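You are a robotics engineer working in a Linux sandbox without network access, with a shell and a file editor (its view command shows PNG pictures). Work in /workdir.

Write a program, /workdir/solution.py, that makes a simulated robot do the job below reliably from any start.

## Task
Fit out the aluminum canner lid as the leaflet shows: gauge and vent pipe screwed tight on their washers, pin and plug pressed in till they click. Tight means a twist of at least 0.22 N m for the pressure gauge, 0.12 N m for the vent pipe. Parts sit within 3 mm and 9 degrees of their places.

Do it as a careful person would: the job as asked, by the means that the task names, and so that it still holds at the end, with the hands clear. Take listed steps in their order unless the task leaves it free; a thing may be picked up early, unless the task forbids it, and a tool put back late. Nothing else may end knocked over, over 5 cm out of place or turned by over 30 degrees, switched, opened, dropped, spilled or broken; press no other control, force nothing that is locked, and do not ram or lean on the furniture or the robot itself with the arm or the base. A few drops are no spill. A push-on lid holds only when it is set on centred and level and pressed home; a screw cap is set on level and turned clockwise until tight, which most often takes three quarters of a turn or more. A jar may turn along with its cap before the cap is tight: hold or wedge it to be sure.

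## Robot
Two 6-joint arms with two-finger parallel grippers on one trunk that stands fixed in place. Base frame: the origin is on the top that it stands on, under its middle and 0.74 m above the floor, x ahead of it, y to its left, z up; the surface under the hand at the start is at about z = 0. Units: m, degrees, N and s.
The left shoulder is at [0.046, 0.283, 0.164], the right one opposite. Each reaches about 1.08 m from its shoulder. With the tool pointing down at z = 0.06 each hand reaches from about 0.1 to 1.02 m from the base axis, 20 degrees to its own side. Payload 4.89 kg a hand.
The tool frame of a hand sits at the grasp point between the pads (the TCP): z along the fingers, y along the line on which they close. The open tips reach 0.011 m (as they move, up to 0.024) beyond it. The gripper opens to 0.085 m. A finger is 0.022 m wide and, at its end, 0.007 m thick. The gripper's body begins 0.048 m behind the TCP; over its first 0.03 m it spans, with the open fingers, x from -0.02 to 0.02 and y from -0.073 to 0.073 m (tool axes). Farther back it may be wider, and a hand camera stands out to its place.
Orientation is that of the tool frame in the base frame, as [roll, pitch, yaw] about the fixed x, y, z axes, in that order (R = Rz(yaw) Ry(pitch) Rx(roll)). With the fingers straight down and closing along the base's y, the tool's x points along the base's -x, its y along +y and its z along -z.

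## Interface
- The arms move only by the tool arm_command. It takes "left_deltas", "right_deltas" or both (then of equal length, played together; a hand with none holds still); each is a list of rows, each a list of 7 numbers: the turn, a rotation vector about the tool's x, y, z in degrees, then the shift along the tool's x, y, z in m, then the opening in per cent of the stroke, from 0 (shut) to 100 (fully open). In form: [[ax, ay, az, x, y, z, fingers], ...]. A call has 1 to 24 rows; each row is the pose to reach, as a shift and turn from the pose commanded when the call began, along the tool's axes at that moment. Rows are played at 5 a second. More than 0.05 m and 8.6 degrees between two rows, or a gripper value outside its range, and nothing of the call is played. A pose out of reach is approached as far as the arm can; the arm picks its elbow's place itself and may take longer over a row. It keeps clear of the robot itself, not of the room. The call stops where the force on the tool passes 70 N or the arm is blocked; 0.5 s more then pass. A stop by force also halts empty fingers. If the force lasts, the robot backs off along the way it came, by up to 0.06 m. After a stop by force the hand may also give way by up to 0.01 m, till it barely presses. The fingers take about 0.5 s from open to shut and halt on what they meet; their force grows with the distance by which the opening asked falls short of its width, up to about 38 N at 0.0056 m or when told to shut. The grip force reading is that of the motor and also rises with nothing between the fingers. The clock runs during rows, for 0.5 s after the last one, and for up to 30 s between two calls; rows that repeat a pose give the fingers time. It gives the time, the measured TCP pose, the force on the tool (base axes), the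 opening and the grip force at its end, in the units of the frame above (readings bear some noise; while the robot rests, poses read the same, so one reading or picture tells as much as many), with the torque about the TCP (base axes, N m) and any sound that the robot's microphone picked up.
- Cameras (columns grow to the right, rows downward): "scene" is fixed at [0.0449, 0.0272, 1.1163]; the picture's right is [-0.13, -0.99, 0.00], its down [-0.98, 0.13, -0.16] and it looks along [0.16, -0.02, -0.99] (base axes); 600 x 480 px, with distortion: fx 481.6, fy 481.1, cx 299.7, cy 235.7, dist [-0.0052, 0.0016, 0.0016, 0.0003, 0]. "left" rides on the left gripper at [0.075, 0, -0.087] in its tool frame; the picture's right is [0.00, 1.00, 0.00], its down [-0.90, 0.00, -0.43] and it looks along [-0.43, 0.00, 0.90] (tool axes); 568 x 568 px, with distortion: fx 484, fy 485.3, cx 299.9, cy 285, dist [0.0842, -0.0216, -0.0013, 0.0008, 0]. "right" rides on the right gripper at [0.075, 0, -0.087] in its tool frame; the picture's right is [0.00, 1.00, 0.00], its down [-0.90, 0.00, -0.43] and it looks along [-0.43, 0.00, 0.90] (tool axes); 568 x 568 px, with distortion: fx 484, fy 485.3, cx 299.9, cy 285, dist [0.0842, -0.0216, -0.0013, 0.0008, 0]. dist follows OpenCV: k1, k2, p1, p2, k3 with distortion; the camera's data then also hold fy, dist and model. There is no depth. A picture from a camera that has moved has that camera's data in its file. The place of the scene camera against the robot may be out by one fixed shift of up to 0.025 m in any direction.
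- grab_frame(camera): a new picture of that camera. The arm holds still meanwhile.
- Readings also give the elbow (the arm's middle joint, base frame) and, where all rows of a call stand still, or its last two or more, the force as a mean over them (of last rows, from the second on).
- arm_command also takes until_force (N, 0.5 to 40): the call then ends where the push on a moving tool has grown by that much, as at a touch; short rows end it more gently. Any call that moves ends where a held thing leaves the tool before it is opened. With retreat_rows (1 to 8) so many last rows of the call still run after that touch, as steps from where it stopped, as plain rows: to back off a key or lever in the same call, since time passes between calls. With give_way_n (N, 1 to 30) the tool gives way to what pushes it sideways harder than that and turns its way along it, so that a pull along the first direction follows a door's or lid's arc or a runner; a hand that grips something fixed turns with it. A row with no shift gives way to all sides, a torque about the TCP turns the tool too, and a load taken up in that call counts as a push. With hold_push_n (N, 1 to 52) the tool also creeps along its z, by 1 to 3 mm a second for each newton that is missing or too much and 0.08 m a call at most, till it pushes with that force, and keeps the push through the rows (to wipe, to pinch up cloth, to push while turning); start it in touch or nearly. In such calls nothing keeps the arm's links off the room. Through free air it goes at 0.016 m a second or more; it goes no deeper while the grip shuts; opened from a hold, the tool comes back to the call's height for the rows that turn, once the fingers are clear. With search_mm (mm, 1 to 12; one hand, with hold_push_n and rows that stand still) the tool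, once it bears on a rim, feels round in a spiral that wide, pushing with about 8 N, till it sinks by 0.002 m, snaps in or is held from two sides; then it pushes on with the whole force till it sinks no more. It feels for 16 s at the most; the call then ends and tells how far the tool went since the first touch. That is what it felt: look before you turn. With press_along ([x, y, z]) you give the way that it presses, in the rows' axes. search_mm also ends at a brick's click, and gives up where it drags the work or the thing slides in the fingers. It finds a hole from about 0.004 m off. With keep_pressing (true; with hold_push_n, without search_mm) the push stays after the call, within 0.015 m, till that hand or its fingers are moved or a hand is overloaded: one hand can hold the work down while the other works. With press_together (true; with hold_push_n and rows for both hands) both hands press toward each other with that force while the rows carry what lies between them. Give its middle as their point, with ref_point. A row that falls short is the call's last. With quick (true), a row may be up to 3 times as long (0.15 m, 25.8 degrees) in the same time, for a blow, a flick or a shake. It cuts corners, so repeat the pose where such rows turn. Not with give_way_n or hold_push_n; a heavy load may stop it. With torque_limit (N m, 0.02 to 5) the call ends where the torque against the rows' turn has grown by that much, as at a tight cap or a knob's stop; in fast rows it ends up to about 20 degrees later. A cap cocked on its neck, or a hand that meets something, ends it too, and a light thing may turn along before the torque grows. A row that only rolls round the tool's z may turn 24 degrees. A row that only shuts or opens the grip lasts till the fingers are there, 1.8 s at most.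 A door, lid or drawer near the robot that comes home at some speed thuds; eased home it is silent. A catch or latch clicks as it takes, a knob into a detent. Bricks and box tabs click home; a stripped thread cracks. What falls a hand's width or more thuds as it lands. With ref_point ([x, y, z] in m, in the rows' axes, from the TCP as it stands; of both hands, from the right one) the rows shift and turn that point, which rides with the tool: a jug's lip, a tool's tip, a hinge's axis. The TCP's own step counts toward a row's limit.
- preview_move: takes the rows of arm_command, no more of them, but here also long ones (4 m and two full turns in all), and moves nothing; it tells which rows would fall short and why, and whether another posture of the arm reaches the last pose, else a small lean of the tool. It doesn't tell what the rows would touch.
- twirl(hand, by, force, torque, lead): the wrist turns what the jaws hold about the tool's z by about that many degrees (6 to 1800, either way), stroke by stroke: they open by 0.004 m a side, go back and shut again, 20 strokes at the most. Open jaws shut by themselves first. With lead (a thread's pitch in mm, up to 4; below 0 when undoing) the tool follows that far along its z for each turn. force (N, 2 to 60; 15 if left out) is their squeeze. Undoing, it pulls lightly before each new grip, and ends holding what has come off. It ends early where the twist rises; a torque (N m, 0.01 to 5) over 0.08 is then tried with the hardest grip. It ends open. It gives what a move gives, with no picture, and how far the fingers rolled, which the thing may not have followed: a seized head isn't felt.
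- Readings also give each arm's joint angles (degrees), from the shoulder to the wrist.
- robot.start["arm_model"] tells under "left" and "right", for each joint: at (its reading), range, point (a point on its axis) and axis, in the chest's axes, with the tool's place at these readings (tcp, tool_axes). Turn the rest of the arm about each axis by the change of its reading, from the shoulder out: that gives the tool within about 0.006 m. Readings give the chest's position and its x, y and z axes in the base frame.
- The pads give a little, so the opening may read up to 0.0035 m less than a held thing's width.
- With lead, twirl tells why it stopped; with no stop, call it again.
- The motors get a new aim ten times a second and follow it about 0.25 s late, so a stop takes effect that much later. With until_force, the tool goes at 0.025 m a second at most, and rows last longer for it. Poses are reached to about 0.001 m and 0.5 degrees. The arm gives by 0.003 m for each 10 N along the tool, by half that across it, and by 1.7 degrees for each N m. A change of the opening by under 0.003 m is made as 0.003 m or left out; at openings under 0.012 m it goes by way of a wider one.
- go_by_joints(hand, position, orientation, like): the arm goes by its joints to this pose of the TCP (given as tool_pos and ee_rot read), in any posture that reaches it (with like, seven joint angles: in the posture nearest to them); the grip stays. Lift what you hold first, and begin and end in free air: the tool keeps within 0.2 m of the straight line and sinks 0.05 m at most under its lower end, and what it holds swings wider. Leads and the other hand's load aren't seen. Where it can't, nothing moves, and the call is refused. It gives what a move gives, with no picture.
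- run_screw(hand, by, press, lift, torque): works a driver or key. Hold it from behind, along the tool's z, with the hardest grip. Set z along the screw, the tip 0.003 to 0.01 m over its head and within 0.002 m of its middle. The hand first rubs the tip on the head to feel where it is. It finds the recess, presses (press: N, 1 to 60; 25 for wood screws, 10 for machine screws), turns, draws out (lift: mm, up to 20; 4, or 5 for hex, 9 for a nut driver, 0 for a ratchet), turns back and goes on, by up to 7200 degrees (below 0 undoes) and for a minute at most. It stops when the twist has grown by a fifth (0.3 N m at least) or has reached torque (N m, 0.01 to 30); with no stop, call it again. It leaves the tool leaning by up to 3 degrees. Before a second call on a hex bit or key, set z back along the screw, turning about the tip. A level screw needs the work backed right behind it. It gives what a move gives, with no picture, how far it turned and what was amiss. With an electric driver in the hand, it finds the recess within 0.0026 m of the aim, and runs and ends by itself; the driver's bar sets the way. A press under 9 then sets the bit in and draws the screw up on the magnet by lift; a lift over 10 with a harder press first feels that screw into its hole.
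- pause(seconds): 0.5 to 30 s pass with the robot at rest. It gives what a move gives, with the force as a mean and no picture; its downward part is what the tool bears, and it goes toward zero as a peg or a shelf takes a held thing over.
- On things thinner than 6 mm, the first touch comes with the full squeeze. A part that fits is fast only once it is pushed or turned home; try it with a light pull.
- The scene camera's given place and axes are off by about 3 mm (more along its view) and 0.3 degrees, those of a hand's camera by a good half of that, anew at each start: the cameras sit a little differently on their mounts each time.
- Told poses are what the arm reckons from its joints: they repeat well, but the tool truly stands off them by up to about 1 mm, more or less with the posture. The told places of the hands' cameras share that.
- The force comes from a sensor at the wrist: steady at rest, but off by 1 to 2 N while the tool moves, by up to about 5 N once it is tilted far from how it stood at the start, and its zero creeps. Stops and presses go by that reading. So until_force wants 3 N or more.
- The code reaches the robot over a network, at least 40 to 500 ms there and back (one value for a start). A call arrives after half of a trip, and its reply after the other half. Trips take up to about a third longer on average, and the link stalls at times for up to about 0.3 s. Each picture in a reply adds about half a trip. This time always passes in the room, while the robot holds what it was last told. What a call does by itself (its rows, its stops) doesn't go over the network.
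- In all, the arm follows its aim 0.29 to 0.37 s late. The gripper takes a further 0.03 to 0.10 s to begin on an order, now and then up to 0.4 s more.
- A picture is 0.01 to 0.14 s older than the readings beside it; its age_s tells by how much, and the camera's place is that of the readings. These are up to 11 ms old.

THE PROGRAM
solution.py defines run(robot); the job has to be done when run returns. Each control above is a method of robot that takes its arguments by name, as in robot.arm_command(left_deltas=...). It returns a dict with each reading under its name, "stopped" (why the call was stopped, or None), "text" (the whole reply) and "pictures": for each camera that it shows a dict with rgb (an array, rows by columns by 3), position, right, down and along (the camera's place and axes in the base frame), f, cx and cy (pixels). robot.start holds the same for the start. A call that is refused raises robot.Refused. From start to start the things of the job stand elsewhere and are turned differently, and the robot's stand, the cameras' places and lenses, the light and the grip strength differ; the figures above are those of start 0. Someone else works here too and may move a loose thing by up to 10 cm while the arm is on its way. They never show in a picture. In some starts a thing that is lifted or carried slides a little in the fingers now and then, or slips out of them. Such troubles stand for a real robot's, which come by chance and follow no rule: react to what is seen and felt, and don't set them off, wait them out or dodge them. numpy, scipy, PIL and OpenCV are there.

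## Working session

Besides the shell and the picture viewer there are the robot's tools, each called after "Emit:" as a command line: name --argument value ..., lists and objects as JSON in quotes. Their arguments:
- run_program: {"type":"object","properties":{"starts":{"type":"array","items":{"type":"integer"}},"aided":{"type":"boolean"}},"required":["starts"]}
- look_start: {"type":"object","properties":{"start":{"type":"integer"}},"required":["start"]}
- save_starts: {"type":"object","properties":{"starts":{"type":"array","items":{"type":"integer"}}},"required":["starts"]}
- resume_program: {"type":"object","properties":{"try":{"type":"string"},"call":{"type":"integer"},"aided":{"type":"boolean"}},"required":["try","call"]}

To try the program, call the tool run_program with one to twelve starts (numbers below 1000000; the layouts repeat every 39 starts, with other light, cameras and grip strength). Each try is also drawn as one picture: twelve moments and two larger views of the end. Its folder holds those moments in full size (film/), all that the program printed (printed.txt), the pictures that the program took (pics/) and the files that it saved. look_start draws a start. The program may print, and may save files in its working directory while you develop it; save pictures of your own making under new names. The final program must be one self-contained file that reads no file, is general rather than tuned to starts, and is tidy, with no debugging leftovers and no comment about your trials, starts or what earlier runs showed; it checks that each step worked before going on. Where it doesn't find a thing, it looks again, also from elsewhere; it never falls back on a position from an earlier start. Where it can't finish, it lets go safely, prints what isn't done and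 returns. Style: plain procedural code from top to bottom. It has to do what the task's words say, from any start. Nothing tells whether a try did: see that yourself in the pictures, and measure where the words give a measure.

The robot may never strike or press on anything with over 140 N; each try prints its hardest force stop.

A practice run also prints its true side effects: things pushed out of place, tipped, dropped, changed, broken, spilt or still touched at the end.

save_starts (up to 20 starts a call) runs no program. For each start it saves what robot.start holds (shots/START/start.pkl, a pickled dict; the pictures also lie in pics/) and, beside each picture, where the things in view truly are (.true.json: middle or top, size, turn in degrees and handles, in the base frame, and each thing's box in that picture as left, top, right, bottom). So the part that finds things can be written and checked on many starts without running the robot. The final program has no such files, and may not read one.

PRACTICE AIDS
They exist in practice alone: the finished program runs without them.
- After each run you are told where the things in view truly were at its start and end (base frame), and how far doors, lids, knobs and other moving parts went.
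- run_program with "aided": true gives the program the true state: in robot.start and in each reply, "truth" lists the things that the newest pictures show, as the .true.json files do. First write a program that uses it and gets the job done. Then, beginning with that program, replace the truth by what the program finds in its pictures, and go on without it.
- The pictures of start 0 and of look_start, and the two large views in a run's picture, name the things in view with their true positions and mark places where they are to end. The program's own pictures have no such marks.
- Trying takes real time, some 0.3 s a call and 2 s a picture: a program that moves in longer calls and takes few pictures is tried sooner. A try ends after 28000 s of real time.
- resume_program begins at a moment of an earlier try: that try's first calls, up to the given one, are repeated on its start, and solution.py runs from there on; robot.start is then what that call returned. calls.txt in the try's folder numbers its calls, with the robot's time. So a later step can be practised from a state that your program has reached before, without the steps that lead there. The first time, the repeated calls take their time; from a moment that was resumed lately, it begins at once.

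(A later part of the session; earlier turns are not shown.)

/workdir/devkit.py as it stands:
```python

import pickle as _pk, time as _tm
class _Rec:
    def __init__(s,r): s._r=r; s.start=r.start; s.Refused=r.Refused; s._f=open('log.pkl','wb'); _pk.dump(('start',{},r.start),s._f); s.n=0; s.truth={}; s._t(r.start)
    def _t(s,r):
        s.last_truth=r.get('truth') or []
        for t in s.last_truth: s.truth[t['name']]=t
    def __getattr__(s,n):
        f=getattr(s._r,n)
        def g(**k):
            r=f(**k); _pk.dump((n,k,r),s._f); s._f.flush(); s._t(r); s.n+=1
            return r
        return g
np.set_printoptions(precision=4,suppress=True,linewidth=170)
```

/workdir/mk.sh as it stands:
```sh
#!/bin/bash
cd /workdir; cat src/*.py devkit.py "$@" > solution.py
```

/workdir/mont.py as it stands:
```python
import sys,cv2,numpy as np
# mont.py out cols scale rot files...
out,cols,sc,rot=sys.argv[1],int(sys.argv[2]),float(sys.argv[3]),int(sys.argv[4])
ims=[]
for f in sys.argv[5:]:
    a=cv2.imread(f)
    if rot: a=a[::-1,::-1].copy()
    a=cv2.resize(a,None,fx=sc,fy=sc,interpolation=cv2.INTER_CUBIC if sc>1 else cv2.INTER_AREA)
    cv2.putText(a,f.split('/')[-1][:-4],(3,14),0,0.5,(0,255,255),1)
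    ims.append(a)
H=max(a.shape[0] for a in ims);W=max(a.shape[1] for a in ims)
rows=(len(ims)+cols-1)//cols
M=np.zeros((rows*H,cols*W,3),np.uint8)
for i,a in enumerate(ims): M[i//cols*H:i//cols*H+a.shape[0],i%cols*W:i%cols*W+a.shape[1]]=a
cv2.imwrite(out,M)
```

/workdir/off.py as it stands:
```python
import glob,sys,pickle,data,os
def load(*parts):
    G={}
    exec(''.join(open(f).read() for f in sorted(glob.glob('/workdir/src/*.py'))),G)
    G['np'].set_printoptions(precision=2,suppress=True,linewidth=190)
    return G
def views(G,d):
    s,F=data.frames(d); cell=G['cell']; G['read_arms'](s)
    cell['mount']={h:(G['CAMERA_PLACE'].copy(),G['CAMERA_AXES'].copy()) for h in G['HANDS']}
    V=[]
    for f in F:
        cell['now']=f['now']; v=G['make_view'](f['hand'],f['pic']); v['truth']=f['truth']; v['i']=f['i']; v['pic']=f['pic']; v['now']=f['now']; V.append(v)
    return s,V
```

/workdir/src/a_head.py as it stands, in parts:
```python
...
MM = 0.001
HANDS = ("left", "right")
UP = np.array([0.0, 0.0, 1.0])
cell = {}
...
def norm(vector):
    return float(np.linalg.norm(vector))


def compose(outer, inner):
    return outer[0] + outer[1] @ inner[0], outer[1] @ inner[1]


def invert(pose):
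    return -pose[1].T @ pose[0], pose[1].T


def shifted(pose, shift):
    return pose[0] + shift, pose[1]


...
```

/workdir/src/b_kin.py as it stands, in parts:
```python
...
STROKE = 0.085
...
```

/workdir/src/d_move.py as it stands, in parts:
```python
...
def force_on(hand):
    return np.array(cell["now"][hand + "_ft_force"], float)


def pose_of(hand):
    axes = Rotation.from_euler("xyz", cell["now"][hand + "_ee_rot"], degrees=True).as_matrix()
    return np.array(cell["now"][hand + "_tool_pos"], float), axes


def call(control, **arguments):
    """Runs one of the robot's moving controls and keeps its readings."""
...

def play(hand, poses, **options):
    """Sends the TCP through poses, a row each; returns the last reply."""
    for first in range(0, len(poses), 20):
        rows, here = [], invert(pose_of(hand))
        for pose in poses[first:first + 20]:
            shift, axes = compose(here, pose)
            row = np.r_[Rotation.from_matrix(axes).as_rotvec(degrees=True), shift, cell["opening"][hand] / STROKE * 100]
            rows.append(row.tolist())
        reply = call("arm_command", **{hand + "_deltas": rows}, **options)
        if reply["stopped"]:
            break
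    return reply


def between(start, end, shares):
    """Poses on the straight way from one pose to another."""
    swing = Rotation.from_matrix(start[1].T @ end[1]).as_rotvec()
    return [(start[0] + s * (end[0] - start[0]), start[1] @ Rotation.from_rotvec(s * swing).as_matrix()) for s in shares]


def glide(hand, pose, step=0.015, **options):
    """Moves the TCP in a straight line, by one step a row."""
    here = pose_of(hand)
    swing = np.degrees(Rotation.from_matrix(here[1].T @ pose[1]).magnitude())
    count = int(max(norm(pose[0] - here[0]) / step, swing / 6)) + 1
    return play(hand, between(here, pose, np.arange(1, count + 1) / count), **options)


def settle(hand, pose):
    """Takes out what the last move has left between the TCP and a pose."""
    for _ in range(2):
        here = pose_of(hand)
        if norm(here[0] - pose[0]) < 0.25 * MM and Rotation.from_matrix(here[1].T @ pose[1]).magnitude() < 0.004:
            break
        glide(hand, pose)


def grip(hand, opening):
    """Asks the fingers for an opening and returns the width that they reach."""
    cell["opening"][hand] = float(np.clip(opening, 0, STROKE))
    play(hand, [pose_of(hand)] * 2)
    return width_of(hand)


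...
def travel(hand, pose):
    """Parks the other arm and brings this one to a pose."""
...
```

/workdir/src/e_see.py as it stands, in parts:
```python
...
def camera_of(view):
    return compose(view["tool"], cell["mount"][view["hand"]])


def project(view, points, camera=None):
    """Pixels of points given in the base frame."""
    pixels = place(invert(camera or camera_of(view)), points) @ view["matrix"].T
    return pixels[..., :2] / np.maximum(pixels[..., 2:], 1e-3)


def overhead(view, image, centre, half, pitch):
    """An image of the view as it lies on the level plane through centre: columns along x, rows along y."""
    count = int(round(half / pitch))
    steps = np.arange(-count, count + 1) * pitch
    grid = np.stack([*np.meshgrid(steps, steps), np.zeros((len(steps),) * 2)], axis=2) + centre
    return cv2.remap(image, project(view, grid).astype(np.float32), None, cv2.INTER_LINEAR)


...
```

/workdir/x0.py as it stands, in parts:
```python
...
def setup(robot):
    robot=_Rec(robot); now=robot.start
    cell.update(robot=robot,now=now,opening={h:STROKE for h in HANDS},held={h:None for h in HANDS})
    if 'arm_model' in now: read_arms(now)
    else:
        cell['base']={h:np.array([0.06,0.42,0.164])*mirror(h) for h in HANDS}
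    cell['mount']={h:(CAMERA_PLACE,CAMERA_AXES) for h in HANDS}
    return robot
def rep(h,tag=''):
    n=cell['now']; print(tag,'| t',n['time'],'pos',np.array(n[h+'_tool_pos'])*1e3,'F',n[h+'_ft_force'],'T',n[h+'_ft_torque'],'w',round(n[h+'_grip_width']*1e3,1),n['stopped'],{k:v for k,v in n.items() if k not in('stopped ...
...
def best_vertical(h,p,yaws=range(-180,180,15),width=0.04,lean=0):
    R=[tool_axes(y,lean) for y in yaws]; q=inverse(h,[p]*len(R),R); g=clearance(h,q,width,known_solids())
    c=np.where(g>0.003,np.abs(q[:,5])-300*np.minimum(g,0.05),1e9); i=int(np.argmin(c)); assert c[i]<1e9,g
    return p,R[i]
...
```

Emit:
resume_program --try "runs/011_start1" --call 42 --aided true

```text
start 1: the program ran to its end; ended at 150 s after 38 calls; force stops 1, the hardest at 70 N; side effects: none; picture: runs/012_start1/film.png
truly, at the start (base frame, m): aluminum lid middle [0.347, -0.029, 0.016], turned 171.0 degrees; red washer middle [0.347, -0.312, 0.028], turned -61.0 degrees; blue washer middle [0.301, -0.337, 0.028], turned -61.0 degrees; weight regulator middle [0.212, -0.232, 0.024], turned 7.0 degrees; weight ring middle [0.176, 0.26, 0.005], turned -41.0 degrees; weight ring middle [0.538, 0.336, 0.005], turned -38.0 degrees; pressure gauge middle [0.284, 0.3, 0.012], turned -19.0 degrees; vent pipe middle [0.51, 0.206, 0.009], turned -30.0 degrees; lock pin middle [0.463, 0.196, 0.009], turned -65.0 degrees; safety plug middle [0.328, -0.471, 0.01], turned -159.0 degrees; leaflet middle [0.68, -0.051, 0.133], turned -85.0 degrees; fitting block middle [0.34, 0.2, 0.009], turned -90.0 degrees
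truly, at the end (base frame, m): aluminum lid middle [0.346, -0.029, 0.016], turned 171.0 degrees; red washer middle [0.347, -0.312, 0.028], turned -61.0 degrees; blue washer middle [0.301, -0.337, 0.028], turned -61.0 degrees; weight regulator middle [0.212, -0.232, 0.024], turned 7.0 degrees; weight ring middle [0.538, 0.336, 0.005], turned -38.0 degrees; pressure gauge middle [0.284, 0.3, 0.012], turned -19.0 degrees; vent pipe middle [0.51, 0.206, 0.009], turned -30.0 degrees; lock pin middle [0.463, 0.196, 0.009], turned -65.0 degrees; safety plug middle [0.274, -0.014, 0.031], turned -84.0 degrees; fitting block middle [0.34, 0.2, 0.009], turned -90.0 degrees; washer block middle [0.301, -0.337, 0.013], turned -61.0 degrees; leaflet middle [0.68, -0.051, 0.133], turned -85.0 degrees
 [-0.05, 0.08, 0.09] w 22.1 None {}
down 16.5 | t 137.5 pos [274.4 -13.4  54.9] F [0.0, 2.9, 27.8] T [0.06, 0.1, -0.02] w 22.1 None {}
down 18.0 | t 138.7 pos [274.5 -13.5  54. ] F [-0.9, 8.0, 32.8] T [-0.08, 0.0, 0.05] w 22.1 None {}
down 19.5 | t 139.9 pos [274.5 -13.5  54. ] F [0.5, 9.2, 43.8] T [-0.38, 0.01, 0.06] w 22.1 None {}
down 21.0 | t 141.6 pos [274.3 -13.3  54. ] F [0.2, 1.2, 1.4] T [-0.05, -0.01, 0.0] w 22.1 stopped in row 2 (right hand): the force on the tool passed its limit at 70 N (the readings are from after the stop); the commanded pose is now the measured one {'stops so far': '1, the hardest at 70 N', 'stopped in row 2 (right hand)': 'the force on the tool passed its limit at 70 N (the readings are from after the stop); the commanded pose is now the measured one'}
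time: 141.6
left_tool_pos: [-0.3229, 0.7472, 0.2795]
left_ee_rot: [179.9, -0.1, -85.2]
left_ft_force: [-0.1, 0.0, 0.1]
left_ft_torque: [0.0, -0.01, 0.0]
left_grip_width: 0.0852
left_gripper_force: 0.0
left_joint angles: [-154.8, -0.1, 0.0, 100.0, 99.9, 90.1, -60.1]
left_elbow: [0.0631, 0.426, 0.5888]
right_tool_pos: [0.2743, -0.0133, 0.054]
right_ee_rot: [179.8, -0.1, -134.8]
right_ft_force: [0.2, 1.2, 1.4]
right_ft_torque: [-0.05, -0.01, 0.0]
right_grip_width: 0.0221
right_gripper_force: 42.8
right_joint angles: [45.2, 9.8, 0.0, 127.2, 136.8, 89.8, 0.0]
right_elbow: [0.1061, -0.364, 0.583]
right joints allow a turn about the tool's z of: [170.0, -170.0]
chest position: [-0.0, -0.0001, 0.1639]
chest axes: [[1.0, 0.0001, 0.0], [-0.0001, 1.0, 0.0], [0.0, 0.0, 1.0]]
stops so far: 1, the hardest at 70 N
stopped in row 2 (right hand): the force on the tool passed its limit at 70 N (the readings are from after the stop); the commanded pose is now the measured one
   TRUE {'name': 'aluminum lid', 'centre': [0.346, -0.029, 0.016], 'size': [0.334, 0.27, 0.032], 'yaw': 171.0, 'tilt': 0, 'foot_top_z': [0.0, 0.032]}
   TRUE {'name': 'safety plug', 'centre': [0.274, -0.014, 0.031], 'size': [0.022, 0.022, 0.02], 'yaw': -84.0, 'tilt': 0, 'foot_top_z': [0.021, 0.041]}
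 | t 143.0 pos [274.3 -13.4  54. ] F [0.6, 0.6, -3.2] T [0.02, 0.02, 0.01] w 22.1 None {'stops so far': '1, the hardest at 70 N'}
   TRUE {'name': 'aluminum lid', 'centre': [0.346, -0.029, 0.016], 'size': [0.334, 0.27, 0.032], 'yaw': 171.0, 'tilt': 0, 'foot_top_z': [0.0, 0.032]}
   TRUE {'name': 'safety plug', 'centre': [0.274, -0.014, 0.031], 'size': [0.022, 0.022, 0.02], 'yaw': -84.0, 'tilt': 0, 'foot_top_z': [0.021, 0.041]}
```

```bash
cd /workdir; d=runs/012_start1; head -26 $d/printed.txt | cut -c1-260; python3 mont.py v/a.png 4 0.75 0 $d/a?.png
```

```text
at plug | t 110.3 pos [ 328.5 -471.6   34.2] F [0.3, 0.1, 1.2] T [-0.02, 0.03, 0.01] w 40.1 None {}
shut | t 111.7 pos [ 328.5 -471.7   34.2] F [0.4, 0.0, 0.7] T [-0.02, 0.06, 0.01] w 21.1 None {}
up | t 113.5 pos [ 327.5 -470.6   95. ] F [-0.2, 0.3, -0.1] T [-0.04, -0.04, 0.0] w 21.1 None {}
   TRUE {'name': 'safety plug', 'centre': [0.326, -0.47, 0.071], 'size': [0.022, 0.022, 0.02], 'yaw': -158.0, 'tilt': 1, 'foot_top_z': [0.06, 0.081]}
over | t 124.0 pos [274.  -14.4  68.9] F [0.4, -0.3, 0.4] T [0.05, 0.05, 0.01] w 22.1 None {}
   TRUE {'name': 'safety plug', 'centre': [0.274, -0.015, 0.045], 'size': [0.022, 0.022, 0.02], 'yaw': -85.0, 'tilt': 1, 'foot_top_z': [0.035, 0.055]}
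down 1.5 | t 125.5 pos [274.  -14.4  66.7] F [0.2, 0.5, 0.2] T [-0.06, 0.02, 0.01] w 22.1 None {}
down 3.0 | t 126.7 pos [274.  -14.2  65.6] F [-0.1, 0.5, 0.7] T [-0.06, -0.01, 0.01] w 22.1 None {}
down 4.5 | t 127.9 pos [272.8 -13.9  64.7] F [0.2, 0.1, 0.8] T [0.02, 0.04, 0.01] w 22.1 None {}
down 6.0 | t 129.1 pos [273.5 -14.3  63.3] F [-1.6, 0.0, 2.6] T [-0.02, -0.04, 0.01] w 22.1 None {}
down 7.5 | t 130.3 pos [273.7 -14.3  61.7] F [-1.2, -0.4, 5.8] T [-0.09, 0.04, 0.01] w 22.1 None {}
down 9.0 | t 131.5 pos [273.7 -14.1  61.3] F [-1.9, -1.4, 10.1] T [-0.11, 0.06, 0.01] w 22.1 None {}
down 10.5 | t 132.7 pos [273.8 -14.2  60. ] F [-2.6, -2.1, 13.7] T [-0.14, 0.06, -0.02] w 22.1 None {}
down 12.0 | t 133.9 pos [273.7 -14.1  58.8] F [-3.8, -3.6, 20.1] T [-0.16, 0.09, 0.04] w 22.1 None {}
down 13.5 | t 135.2 pos [274.3 -13.7  55. ] F [-2.4, -0.6, 20.0] T [-0.08, 0.13, 0.0] w 22.1 None {'heard': 'snap'}
down 15.0 | t 136.3 pos [274.3 -13.6  54.9] F [0.0, 0.4, 23.1] T [-0.05, 0.08, 0.09] w 22.1 None {}
down 16.5 | t 137.5 pos [274.4 -13.4  54.9] F [0.0, 2.9, 27.8] T [0.06, 0.1, -0.02] w 22.1 None {}
down 18.0 | t 138.7 pos [274.5 -13.5  54. ] F [-0.9, 8.0, 32.8] T [-0.08, 0.0, 0.05] w 22.1 None {}
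down 19.5 | t 139.9 pos [274.5 -13.5  54. ] F [0.5, 9.2, 43.8] T [-0.38, 0.01, 0.06] w 22.1 None {}
down 21.0 | t 141.6 pos [274.3 -13.3  54. ] F [0.2, 1.2, 1.4] T [-0.05, -0.01, 0.0] w 22.1 stopped in row 2 (right hand): the force on the tool passed its limit at 70 N (the readings are from after the stop); the commanded pose is now the measured one {'stops 
time: 141.6
left_tool_pos: [-0.3229, 0.7472, 0.2795]
left_ee_rot: [179.9, -0.1, -85.2]
left_ft_force: [-0.1, 0.0, 0.1]
left_ft_torque: [0.0, -0.01, 0.0]
left_grip_width: 0.0852
```

View /workdir/v/a.png

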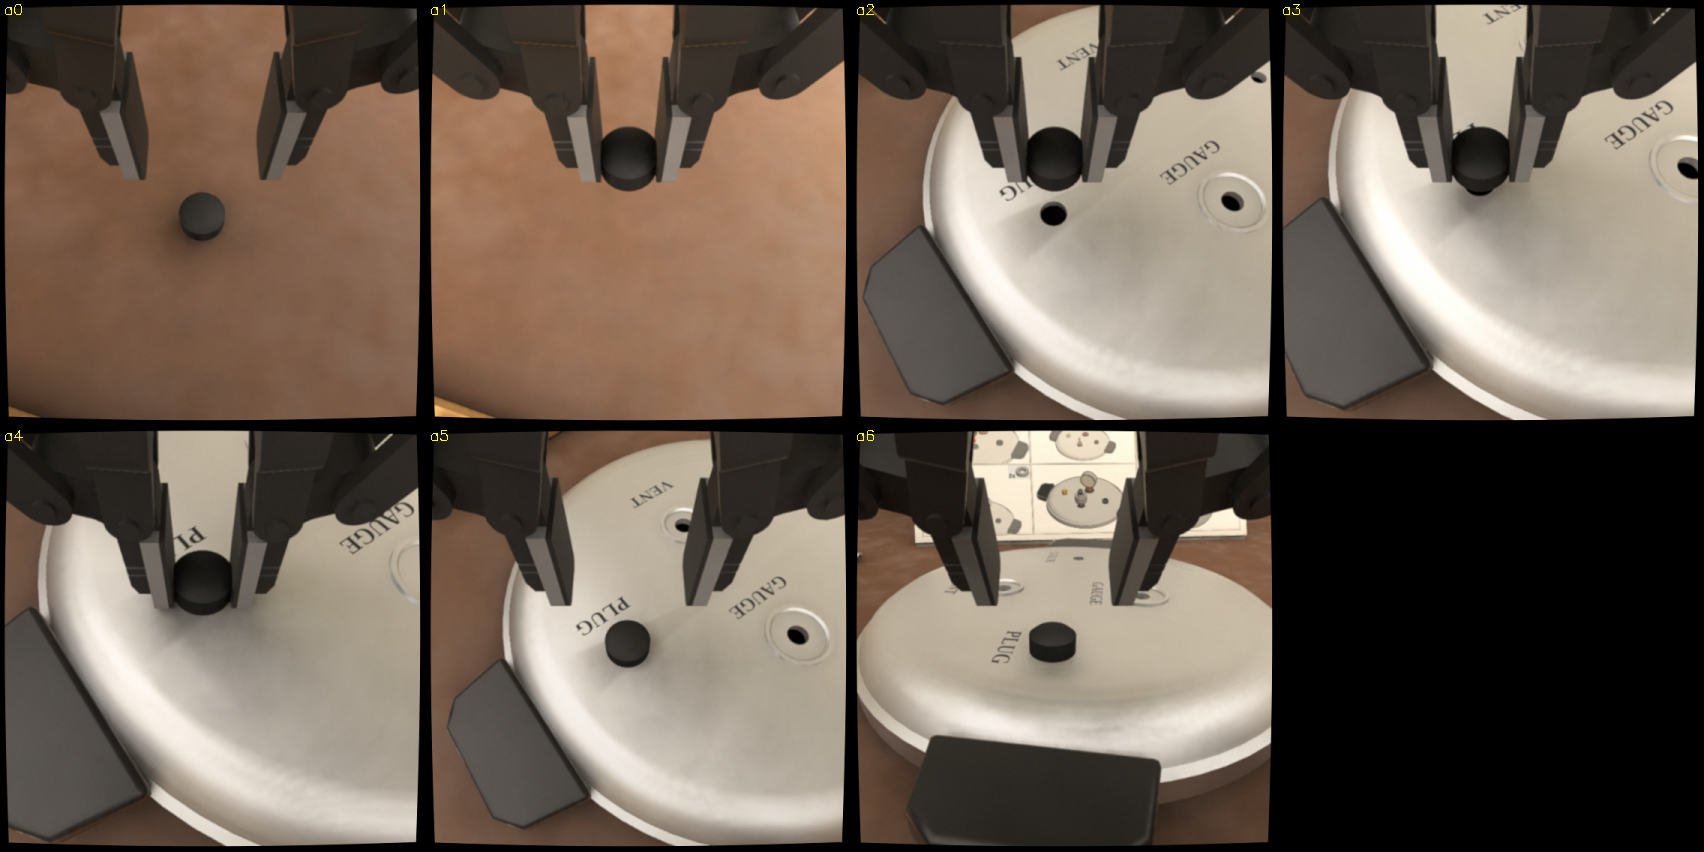

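```bash
cd /workdir; python3 - <<'E'
s=open('src/d_move.py').read()
old=s[s.index("def play("):s.index("def between(")]
new='''def play(hand, poses, **options):
    """Sends the TCP through poses, a row each; returns the last reply. Rows count from the pose last aimed at."""
    for first in range(0, len(poses), 24):
        rows, aim = [], invert(cell["aim"][hand])
        for pose in poses[first:first + 24]:
            shift, axes = compose(aim, pose)
            row = np.r_[Rotation.from_matrix(axes).as_rotvec(degrees=True), shift, cell["opening"][hand] / STROKE * 100]
            rows.append(row.tolist())
        reply = call("arm_command", **{hand + "_deltas": rows}, **options)
        cell["aim"][hand] = pose_of(hand) if reply["stopped"] else pose
        if reply["stopped"]:
            break
    return reply


'''
s=s.replace(old,new)
s=s.replace('''    here = pose_of(hand)
    swing = np.degrees(Rotation.from_matrix(here[1].T @ pose[1]).magnitude())''','''    here = cell["aim"][hand]
    swing = np.degrees(Rotation.from_matrix(here[1].T @ pose[1]).magnitude())''')
s=s.replace("play(hand, [pose_of(hand)] * 2)",'play(hand, [cell["aim"][hand]] * 2)')
open('src/d_move.py','w').write(s)
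s=open('x0.py').read()
s=s.replace("    return robot\ndef rep","    cell['aim']={h:pose_of(h) for h in HANDS}\n    return robot\ndef rep")
s+='''
def err(h,tag):
    a=cell['aim'][h]; p=pose_of(h); print(tag,'err',(p[0]-a[0])*1e3,Rotation.from_matrix(p[1]@a[1].T).as_rotvec(degrees=True),'F',force_on(h),cell['now']['stopped'])
'''
open('x0.py','w').write(s)
E
cat > x1.py <<'E'
def run(robot):
    robot=setup(robot); h='right'
    np.set_printoptions(precision=2)
    for k in HANDS:
        p,R=pose_of(k); glide(k,(np.r_[p[0]-0.03,p[1],max(p[2]+0.03,0.36)],R),0.04); err(k,'up')
    rng=np.random.default_rng(0)
    for c in [(0.35,-0.2),(0.3,0.25)]:
        g=best_vertical(h,np.r_[c,0.15]); travel(h,g); err(h,'travel')
        play(h,[g]); err(h,'still'); play(h,[g]*3); err(h,'still')
        for i in range(3):
            g2=shifted(g,-0.05*UP); glide(h,g2); err(h,'down'); play(h,[g2]); err(h,' still')
            g3=shifted(g2,rng.normal(size=3)*0.001); glide(h,g3); err(h,' small'); play(h,[g3]); err(h,' still')
            glide(h,g); err(h,'up')
    g=best_vertical(h,np.r_[0.35,-0.4,0.25]); travel(h,g); err(h,'travel')
    glide(h,shifted(g,np.array([-0.16,0,0]))); err(h,'short'); print(cell['now']['text'][-500:])
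    glide(h,g); err(h,'back')
    glide(h,shifted(g,np.array([0.2,0,-0.02])),until_force=5); err(h,'until')
E
./mk.sh x0.py x1.py
```

```text
(no output)
```

Emit:
run_program --starts '[1]' --aided true

```text
start 1: the program ran to its end; ended at 82 s after 44 calls; force stops 0; side effects: none; picture: runs/013_start1/film.png
truly, at the start (base frame, m): aluminum lid middle [0.347, -0.029, 0.016], turned 171.0 degrees; red washer middle [0.347, -0.312, 0.028], turned -61.0 degrees; blue washer middle [0.301, -0.337, 0.028], turned -61.0 degrees; weight regulator middle [0.212, -0.232, 0.024], turned 7.0 degrees; weight ring middle [0.176, 0.26, 0.005], turned -41.0 degrees; weight ring middle [0.538, 0.336, 0.005], turned -38.0 degrees; pressure gauge middle [0.284, 0.3, 0.012], turned -19.0 degrees; vent pipe middle [0.51, 0.206, 0.009], turned -30.0 degrees; lock pin middle [0.463, 0.196, 0.009], turned -65.0 degrees; safety plug middle [0.328, -0.471, 0.01], turned -159.0 degrees; leaflet middle [0.68, -0.051, 0.133], turned -85.0 degrees; fitting block middle [0.34, 0.2, 0.009], turned -90.0 degrees
truly, at the end (base frame, m): aluminum lid middle [0.347, -0.029, 0.016], turned 171.0 degrees; red washer middle [0.347, -0.312, 0.028], turned -61.0 degrees; blue washer middle [0.301, -0.337, 0.028], turned -61.0 degrees; weight regulator middle [0.212, -0.232, 0.024], turned 7.0 degrees; weight ring middle [0.538, 0.336, 0.005], turned -38.0 degrees; pressure gauge middle [0.284, 0.3, 0.012], turned -19.0 degrees; vent pipe middle [0.51, 0.206, 0.009], turned -30.0 degrees; lock pin middle [0.463, 0.196, 0.009], turned -65.0 degrees; safety plug middle [0.328, -0.471, 0.01], turned -159.0 degrees; washer block middle [0.301, -0.337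, 0.013], turned -61.0 degrees; leaflet middle [0.68, -0.051, 0.133], turned -85.0 degrees
4 -0.16] [-0.05  0.19  0.1 ] F [0.3 0.3 0.5] None
up err [-0.8 -0.1  0.1] [-0.05  0.19  0.1 ] F [0.4 0.1 0. ] None
down err [-0.3 -0.3  0. ] [-0.05  0.19  0.1 ] F [0.1 0.1 0.4] None
 still err [-0.3 -0.3  0.2] [-0.05  0.19  0.1 ] F [0.2 0.2 0.8] None
 small err [-0.2  -0.35 -0.4 ] [-0.05  0.19  0.1 ] F [ 0.3 -0.1  0.3] None
 still err [-0.3  -0.35 -0.3 ] [-0.05  0.19  0.1 ] F [-0.1  0.2  0.4] None
up err [0.3 0.5 0. ] [-0.05  0.19  0.1 ] F [ 0.   0.3 -0.4] None
travel err [-0.4  0.   0.1] [-0.17  0.1  -0.1 ] F [ 0.3 -0.2  0. ] None
still err [-0.1 -0.2  0.3] [-0.09  0.05 -0.1 ] F [ 0.6 -0.2  0.1] None
still err [-0.2 -0.2  0.3] [-0.09  0.05 -0.1 ] F [0.2 0.1 0.1] None
down err [-0.1 -0.2  0. ] [-0.17  0.1  -0.1 ] F [0.1 0.  0.1] None
 still err [ 0.  -0.2  0. ] [-0.09  0.05 -0.1 ] F [ 0.1 -0.3  0.5] None
 small err [-0.13 -0.18 -0.24] [-0.09  0.05 -0.1 ] F [-0.1 -0.1  0.5] None
 still err [-0.13 -0.28 -0.24] [-0.09  0.05 -0.1 ] F [0.2 0.1 0.3] None
up err [ 0.  -0.2  0.7] [-0.09  0.05 -0.1 ] F [ 0.   0.4 -0.6] None
down err [ 0.   0.  -0.2] [-0.17  0.1  -0.1 ] F [0.3 0.2 0.5] None
 still err [0.  0.1 0.1] [-0.09  0.05 -0.1 ] F [-0.1  0.5  0.7] None
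 small err [-0.07 -0.08  0.35] [-0.09  0.05 -0.1 ] F [0.5 0.2 0.4] None
 still err [ 0.03 -0.08  0.35] [-0.09  0.05 -0.1 ] F [ 0.4 -0.2  0.7] None
up err [ 0.1 -0.1  0.1] [-0.09  0.05 -0.1 ] F [ 0.1 -0.1 -0.3] None
down err [0.1 0.  0. ] [-0.17  0.1  -0.1 ] F [0.  0.2 0.8] None
 still err [0.2 0.1 0.3] [-0.09  0.05 -0.1 ] F [0.2 0.6 0.9] None
 small err [-0.37 -0.16  0.52] [-0.09  0.05 -0.1 ] F [0.6 0.3 0.6] None
 still err [-0.27 -0.16  0.52] [-0.09  0.05 -0.1 ] F [0.6 0.2 0.9] None
up err [ 0.   0.  -0.1] [-0.09  0.05 -0.1 ] F [ 0.   0.4 -0.5] None
travel err [-0.6  0.5 -0.6] [0.01 0.22 0.3 ] F [0.9 0.1 0.5] None
short err [58.1  0.4 -0.4] [ 0.05  0.09 -0.2 ] F [0.3 0.4 0.2] None
ht_ft_torque: [-0.04, 0.04, 0.0]
right_grip_width: 0.0852
right_gripper_force: 0.0
right_joint angles: [-38.9, -55.2, 0.0, 132.7, 77.4, 90.0, -8.8]
right_elbow: [-0.2071, -0.1952, 0.4071]
right hand out of reach, approached as far as the arm can: row 8 (row 8: the arm would meet the robot's body; short by 0.015 m and 0.0 degrees)
right joints allow a turn about the tool's z of: [180.0, -160.0]
chest position: [-0.0, -0.0001, 0.1639]
chest axes: [[1.0, 0.0, 0.0], [0.0, 1.0, 0.0], [0.0, 0.0, 1.0]]
back err [58.8  0.5 -0.1] [ 0.01  0.22 -0.2 ] F [ 0.   0.4 -0.1] None
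until err [58.2  0.7 -0.3] [-0.04  0.14 -0.2 ] F [-0.3  0.1  0.8] None
```

```bash
cd /workdir; cat runs/013_start1/printed.txt | cut -c1-200 | head -42
```

```text
up err [ 0.2 -0.2  0.1] [-0.  -0.1 -0. ] F [0.3 0.5 0.4] None
up err [-0.5 -0.1  0. ] [ 0.  -0.1  0. ] F [ 0.3 -0.1 -0.2] None
travel err [-0.4  0.1  0.3] [-0.05  0.19  0.1 ] F [0.2 0.4 0.1] None
still err [-0.3  0.1  0.3] [-0.05  0.19  0.1 ] F [0.2 0.1 0.1] None
still err [-0.3  0.1  0.3] [-0.05  0.19  0.1 ] F [0.2 0.  0.3] None
down err [-0.1  0.2  0. ] [-0.05  0.19  0.1 ] F [ 0.8 -0.6  0.3] None
 still err [-0.2  0.1  0.2] [-0.05  0.19  0.1 ] F [ 0.5 -0.5  0.3] None
 small err [-0.23  0.33 -0.44] [-0.05  0.19  0.1 ] F [ 0.1 -0.5  0.1] None
 still err [-0.33  0.23 -0.44] [-0.05  0.19  0.1 ] F [ 0.6 -0.4  0. ] None
up err [-0.6 -0.3  0.2] [-0.05  0.19  0.1 ] F [ 0.   0.  -0.3] None
down err [-0.3  0.   0. ] [-0.05  0.19  0.1 ] F [0.1 0.5 0.6] None
 still err [-0.3  0.   0.2] [-0.05  0.19  0.1 ] F [0.  0.1 0.4] None
 small err [-0.4   0.54 -0.16] [-0.05  0.19  0.1 ] F [0.6 0.4 0.6] None
 still err [-0.4   0.54 -0.16] [-0.05  0.19  0.1 ] F [0.3 0.3 0.5] None
up err [-0.8 -0.1  0.1] [-0.05  0.19  0.1 ] F [0.4 0.1 0. ] None
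down err [-0.3 -0.3  0. ] [-0.05  0.19  0.1 ] F [0.1 0.1 0.4] None
 still err [-0.3 -0.3  0.2] [-0.05  0.19  0.1 ] F [0.2 0.2 0.8] None
 small err [-0.2  -0.35 -0.4 ] [-0.05  0.19  0.1 ] F [ 0.3 -0.1  0.3] None
 still err [-0.3  -0.35 -0.3 ] [-0.05  0.19  0.1 ] F [-0.1  0.2  0.4] None
up err [0.3 0.5 0. ] [-0.05  0.19  0.1 ] F [ 0.   0.3 -0.4] None
travel err [-0.4  0.   0.1] [-0.17  0.1  -0.1 ] F [ 0.3 -0.2  0. ] None
still err [-0.1 -0.2  0.3] [-0.09  0.05 -0.1 ] F [ 0.6 -0.2  0.1] None
still err [-0.2 -0.2  0.3] [-0.09  0.05 -0.1 ] F [0.2 0.1 0.1] None
down err [-0.1 -0.2  0. ] [-0.17  0.1  -0.1 ] F [0.1 0.  0.1] None
 still err [ 0.  -0.2  0. ] [-0.09  0.05 -0.1 ] F [ 0.1 -0.3  0.5] None
 small err [-0.13 -0.18 -0.24] [-0.09  0.05 -0.1 ] F [-0.1 -0.1  0.5] None
 still err [-0.13 -0.28 -0.24] [-0.09  0.05 -0.1 ] F [0.2 0.1 0.3] None
up err [ 0.  -0.2  0.7] [-0.09  0.05 -0.1 ] F [ 0.   0.4 -0.6] None
down err [ 0.   0.  -0.2] [-0.17  0.1  -0.1 ] F [0.3 0.2 0.5] None
 still err [0.  0.1 0.1] [-0.09  0.05 -0.1 ] F [-0.1  0.5  0.7] None
 small err [-0.07 -0.08  0.35] [-0.09  0.05 -0.1 ] F [0.5 0.2 0.4] None
 still err [ 0.03 -0.08  0.35] [-0.09  0.05 -0.1 ] F [ 0.4 -0.2  0.7] None
up err [ 0.1 -0.1  0.1] [-0.09  0.05 -0.1 ] F [ 0.1 -0.1 -0.3] None
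down err [0.1 0.  0. ] [-0.17  0.1  -0.1 ] F [0.  0.2 0.8] None
 still err [0.2 0.1 0.3] [-0.09  0.05 -0.1 ] F [0.2 0.6 0.9] None
 small err [-0.37 -0.16  0.52] [-0.09  0.05 -0.1 ] F [0.6 0.3 0.6] None
 still err [-0.27 -0.16  0.52] [-0.09  0.05 -0.1 ] F [0.6 0.2 0.9] None
up err [ 0.   0.  -0.1] [-0.09  0.05 -0.1 ] F [ 0.   0.4 -0.5] None
travel err [-0.6  0.5 -0.6] [0.01 0.22 0.3 ] F [0.9 0.1 0.5] None
short err [58.1  0.4 -0.4] [ 0.05  0.09 -0.2 ] F [0.3 0.4 0.2] None
ht_ft_torque: [-0.04, 0.04, 0.0]
right_grip_width: 0.0852
```

```bash
cd /workdir; python3 - <<'E'
s=open('src/d_move.py').read()
s=s.replace('''        cell["aim"][hand] = pose_of(hand) if reply["stopped"] else pose
        if reply["stopped"]:
            break
''','''        short = reply["stopped"] or "out of reach" in reply["text"]
        cell["aim"][hand] = pose_of(hand) if short else pose
        if short:
            break
''')
old=s[s.index("def settle("):s.index("def grip(")]
new='''def settle(hand, pose):
    """Takes out what the last move has left between the TCP and a pose in free air."""
    for _ in range(3):
        here = pose_of(hand)
        if norm(here[0] - pose[0]) < 0.45 * MM and Rotation.from_matrix(here[1].T @ pose[1]).magnitude() < 0.008:
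            break
        cell["aim"][hand] = here
        glide(hand, pose)


'''
s=s.replace(old,new)
open('src/d_move.py','w').write(s)
E
cat > t10.py <<'E'
import off,glob,time
globals().update(off.load())
names=['lock pin','safety plug','vent pipe','pressure gauge','weight regulator','weight ring','red washer','blue washer']
rowsU=[];rowsV=[];rowsL=[]
for d in sorted(glob.glob('runs/010_*')):
    s,V=off.views(globals(),d); ref={}
    for h in HANDS:
        L=np.log(np.vstack([v['rgb'][20:330:4,20:-20:4].reshape(-1,3) for v in V if v['hand']==h and camera_of(v)[0][2]>0.35])+4)
        ref[h]=np.median(L-L[:,1:2],0)
    ru=[];rv=[];rl=[]
    for n in names:
        best=None
        for f in V:
            for t in f['truth']:
                if t['name']==n:
                    u=project(f,np.array(t['centre'])); z=norm(camera_of(f)[0]-t['centre']); c=np.linalg.norm(u-[300,285])+z*1000
                    if best is None or c<best[0]: best=(c,f,t)
        c,f,t=best; hw=0.05 if 'gauge' in n else 0.032
        L=np.log(cv2.GaussianBlur(f['rgb'],(0,0),0.8)+4)-ref[f['hand']]
        o=overhead(f,L.astype(np.float32),np.array(t['centre']),hw,hw/60)
        u=o[...,0]-o[...,1]; v=o[...,2]-o[...,1]; l=o.mean(2); l-=np.median(l)
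        cm=lambda a,r: cv2.applyColorMap(np.uint8(np.clip((a/r+1)*127.5,0,255)),cv2.COLORMAP_JET)
        ru.append(cm(u,0.35)); rv.append(cm(v,1.5)); rl.append(cm(l,1.0))
    rowsU.append(np.hstack(ru[:6]+[ru[0][:,:5]*0]+rv[:4]+rv[6:7]+[ru[0][:,:5]*0]+[rl[i] for i in (1,3,4,5)]))
cv2.imwrite('v/a.png',np.vstack(rowsU))
E
python3 t10.py
```

```text
(no output)
```

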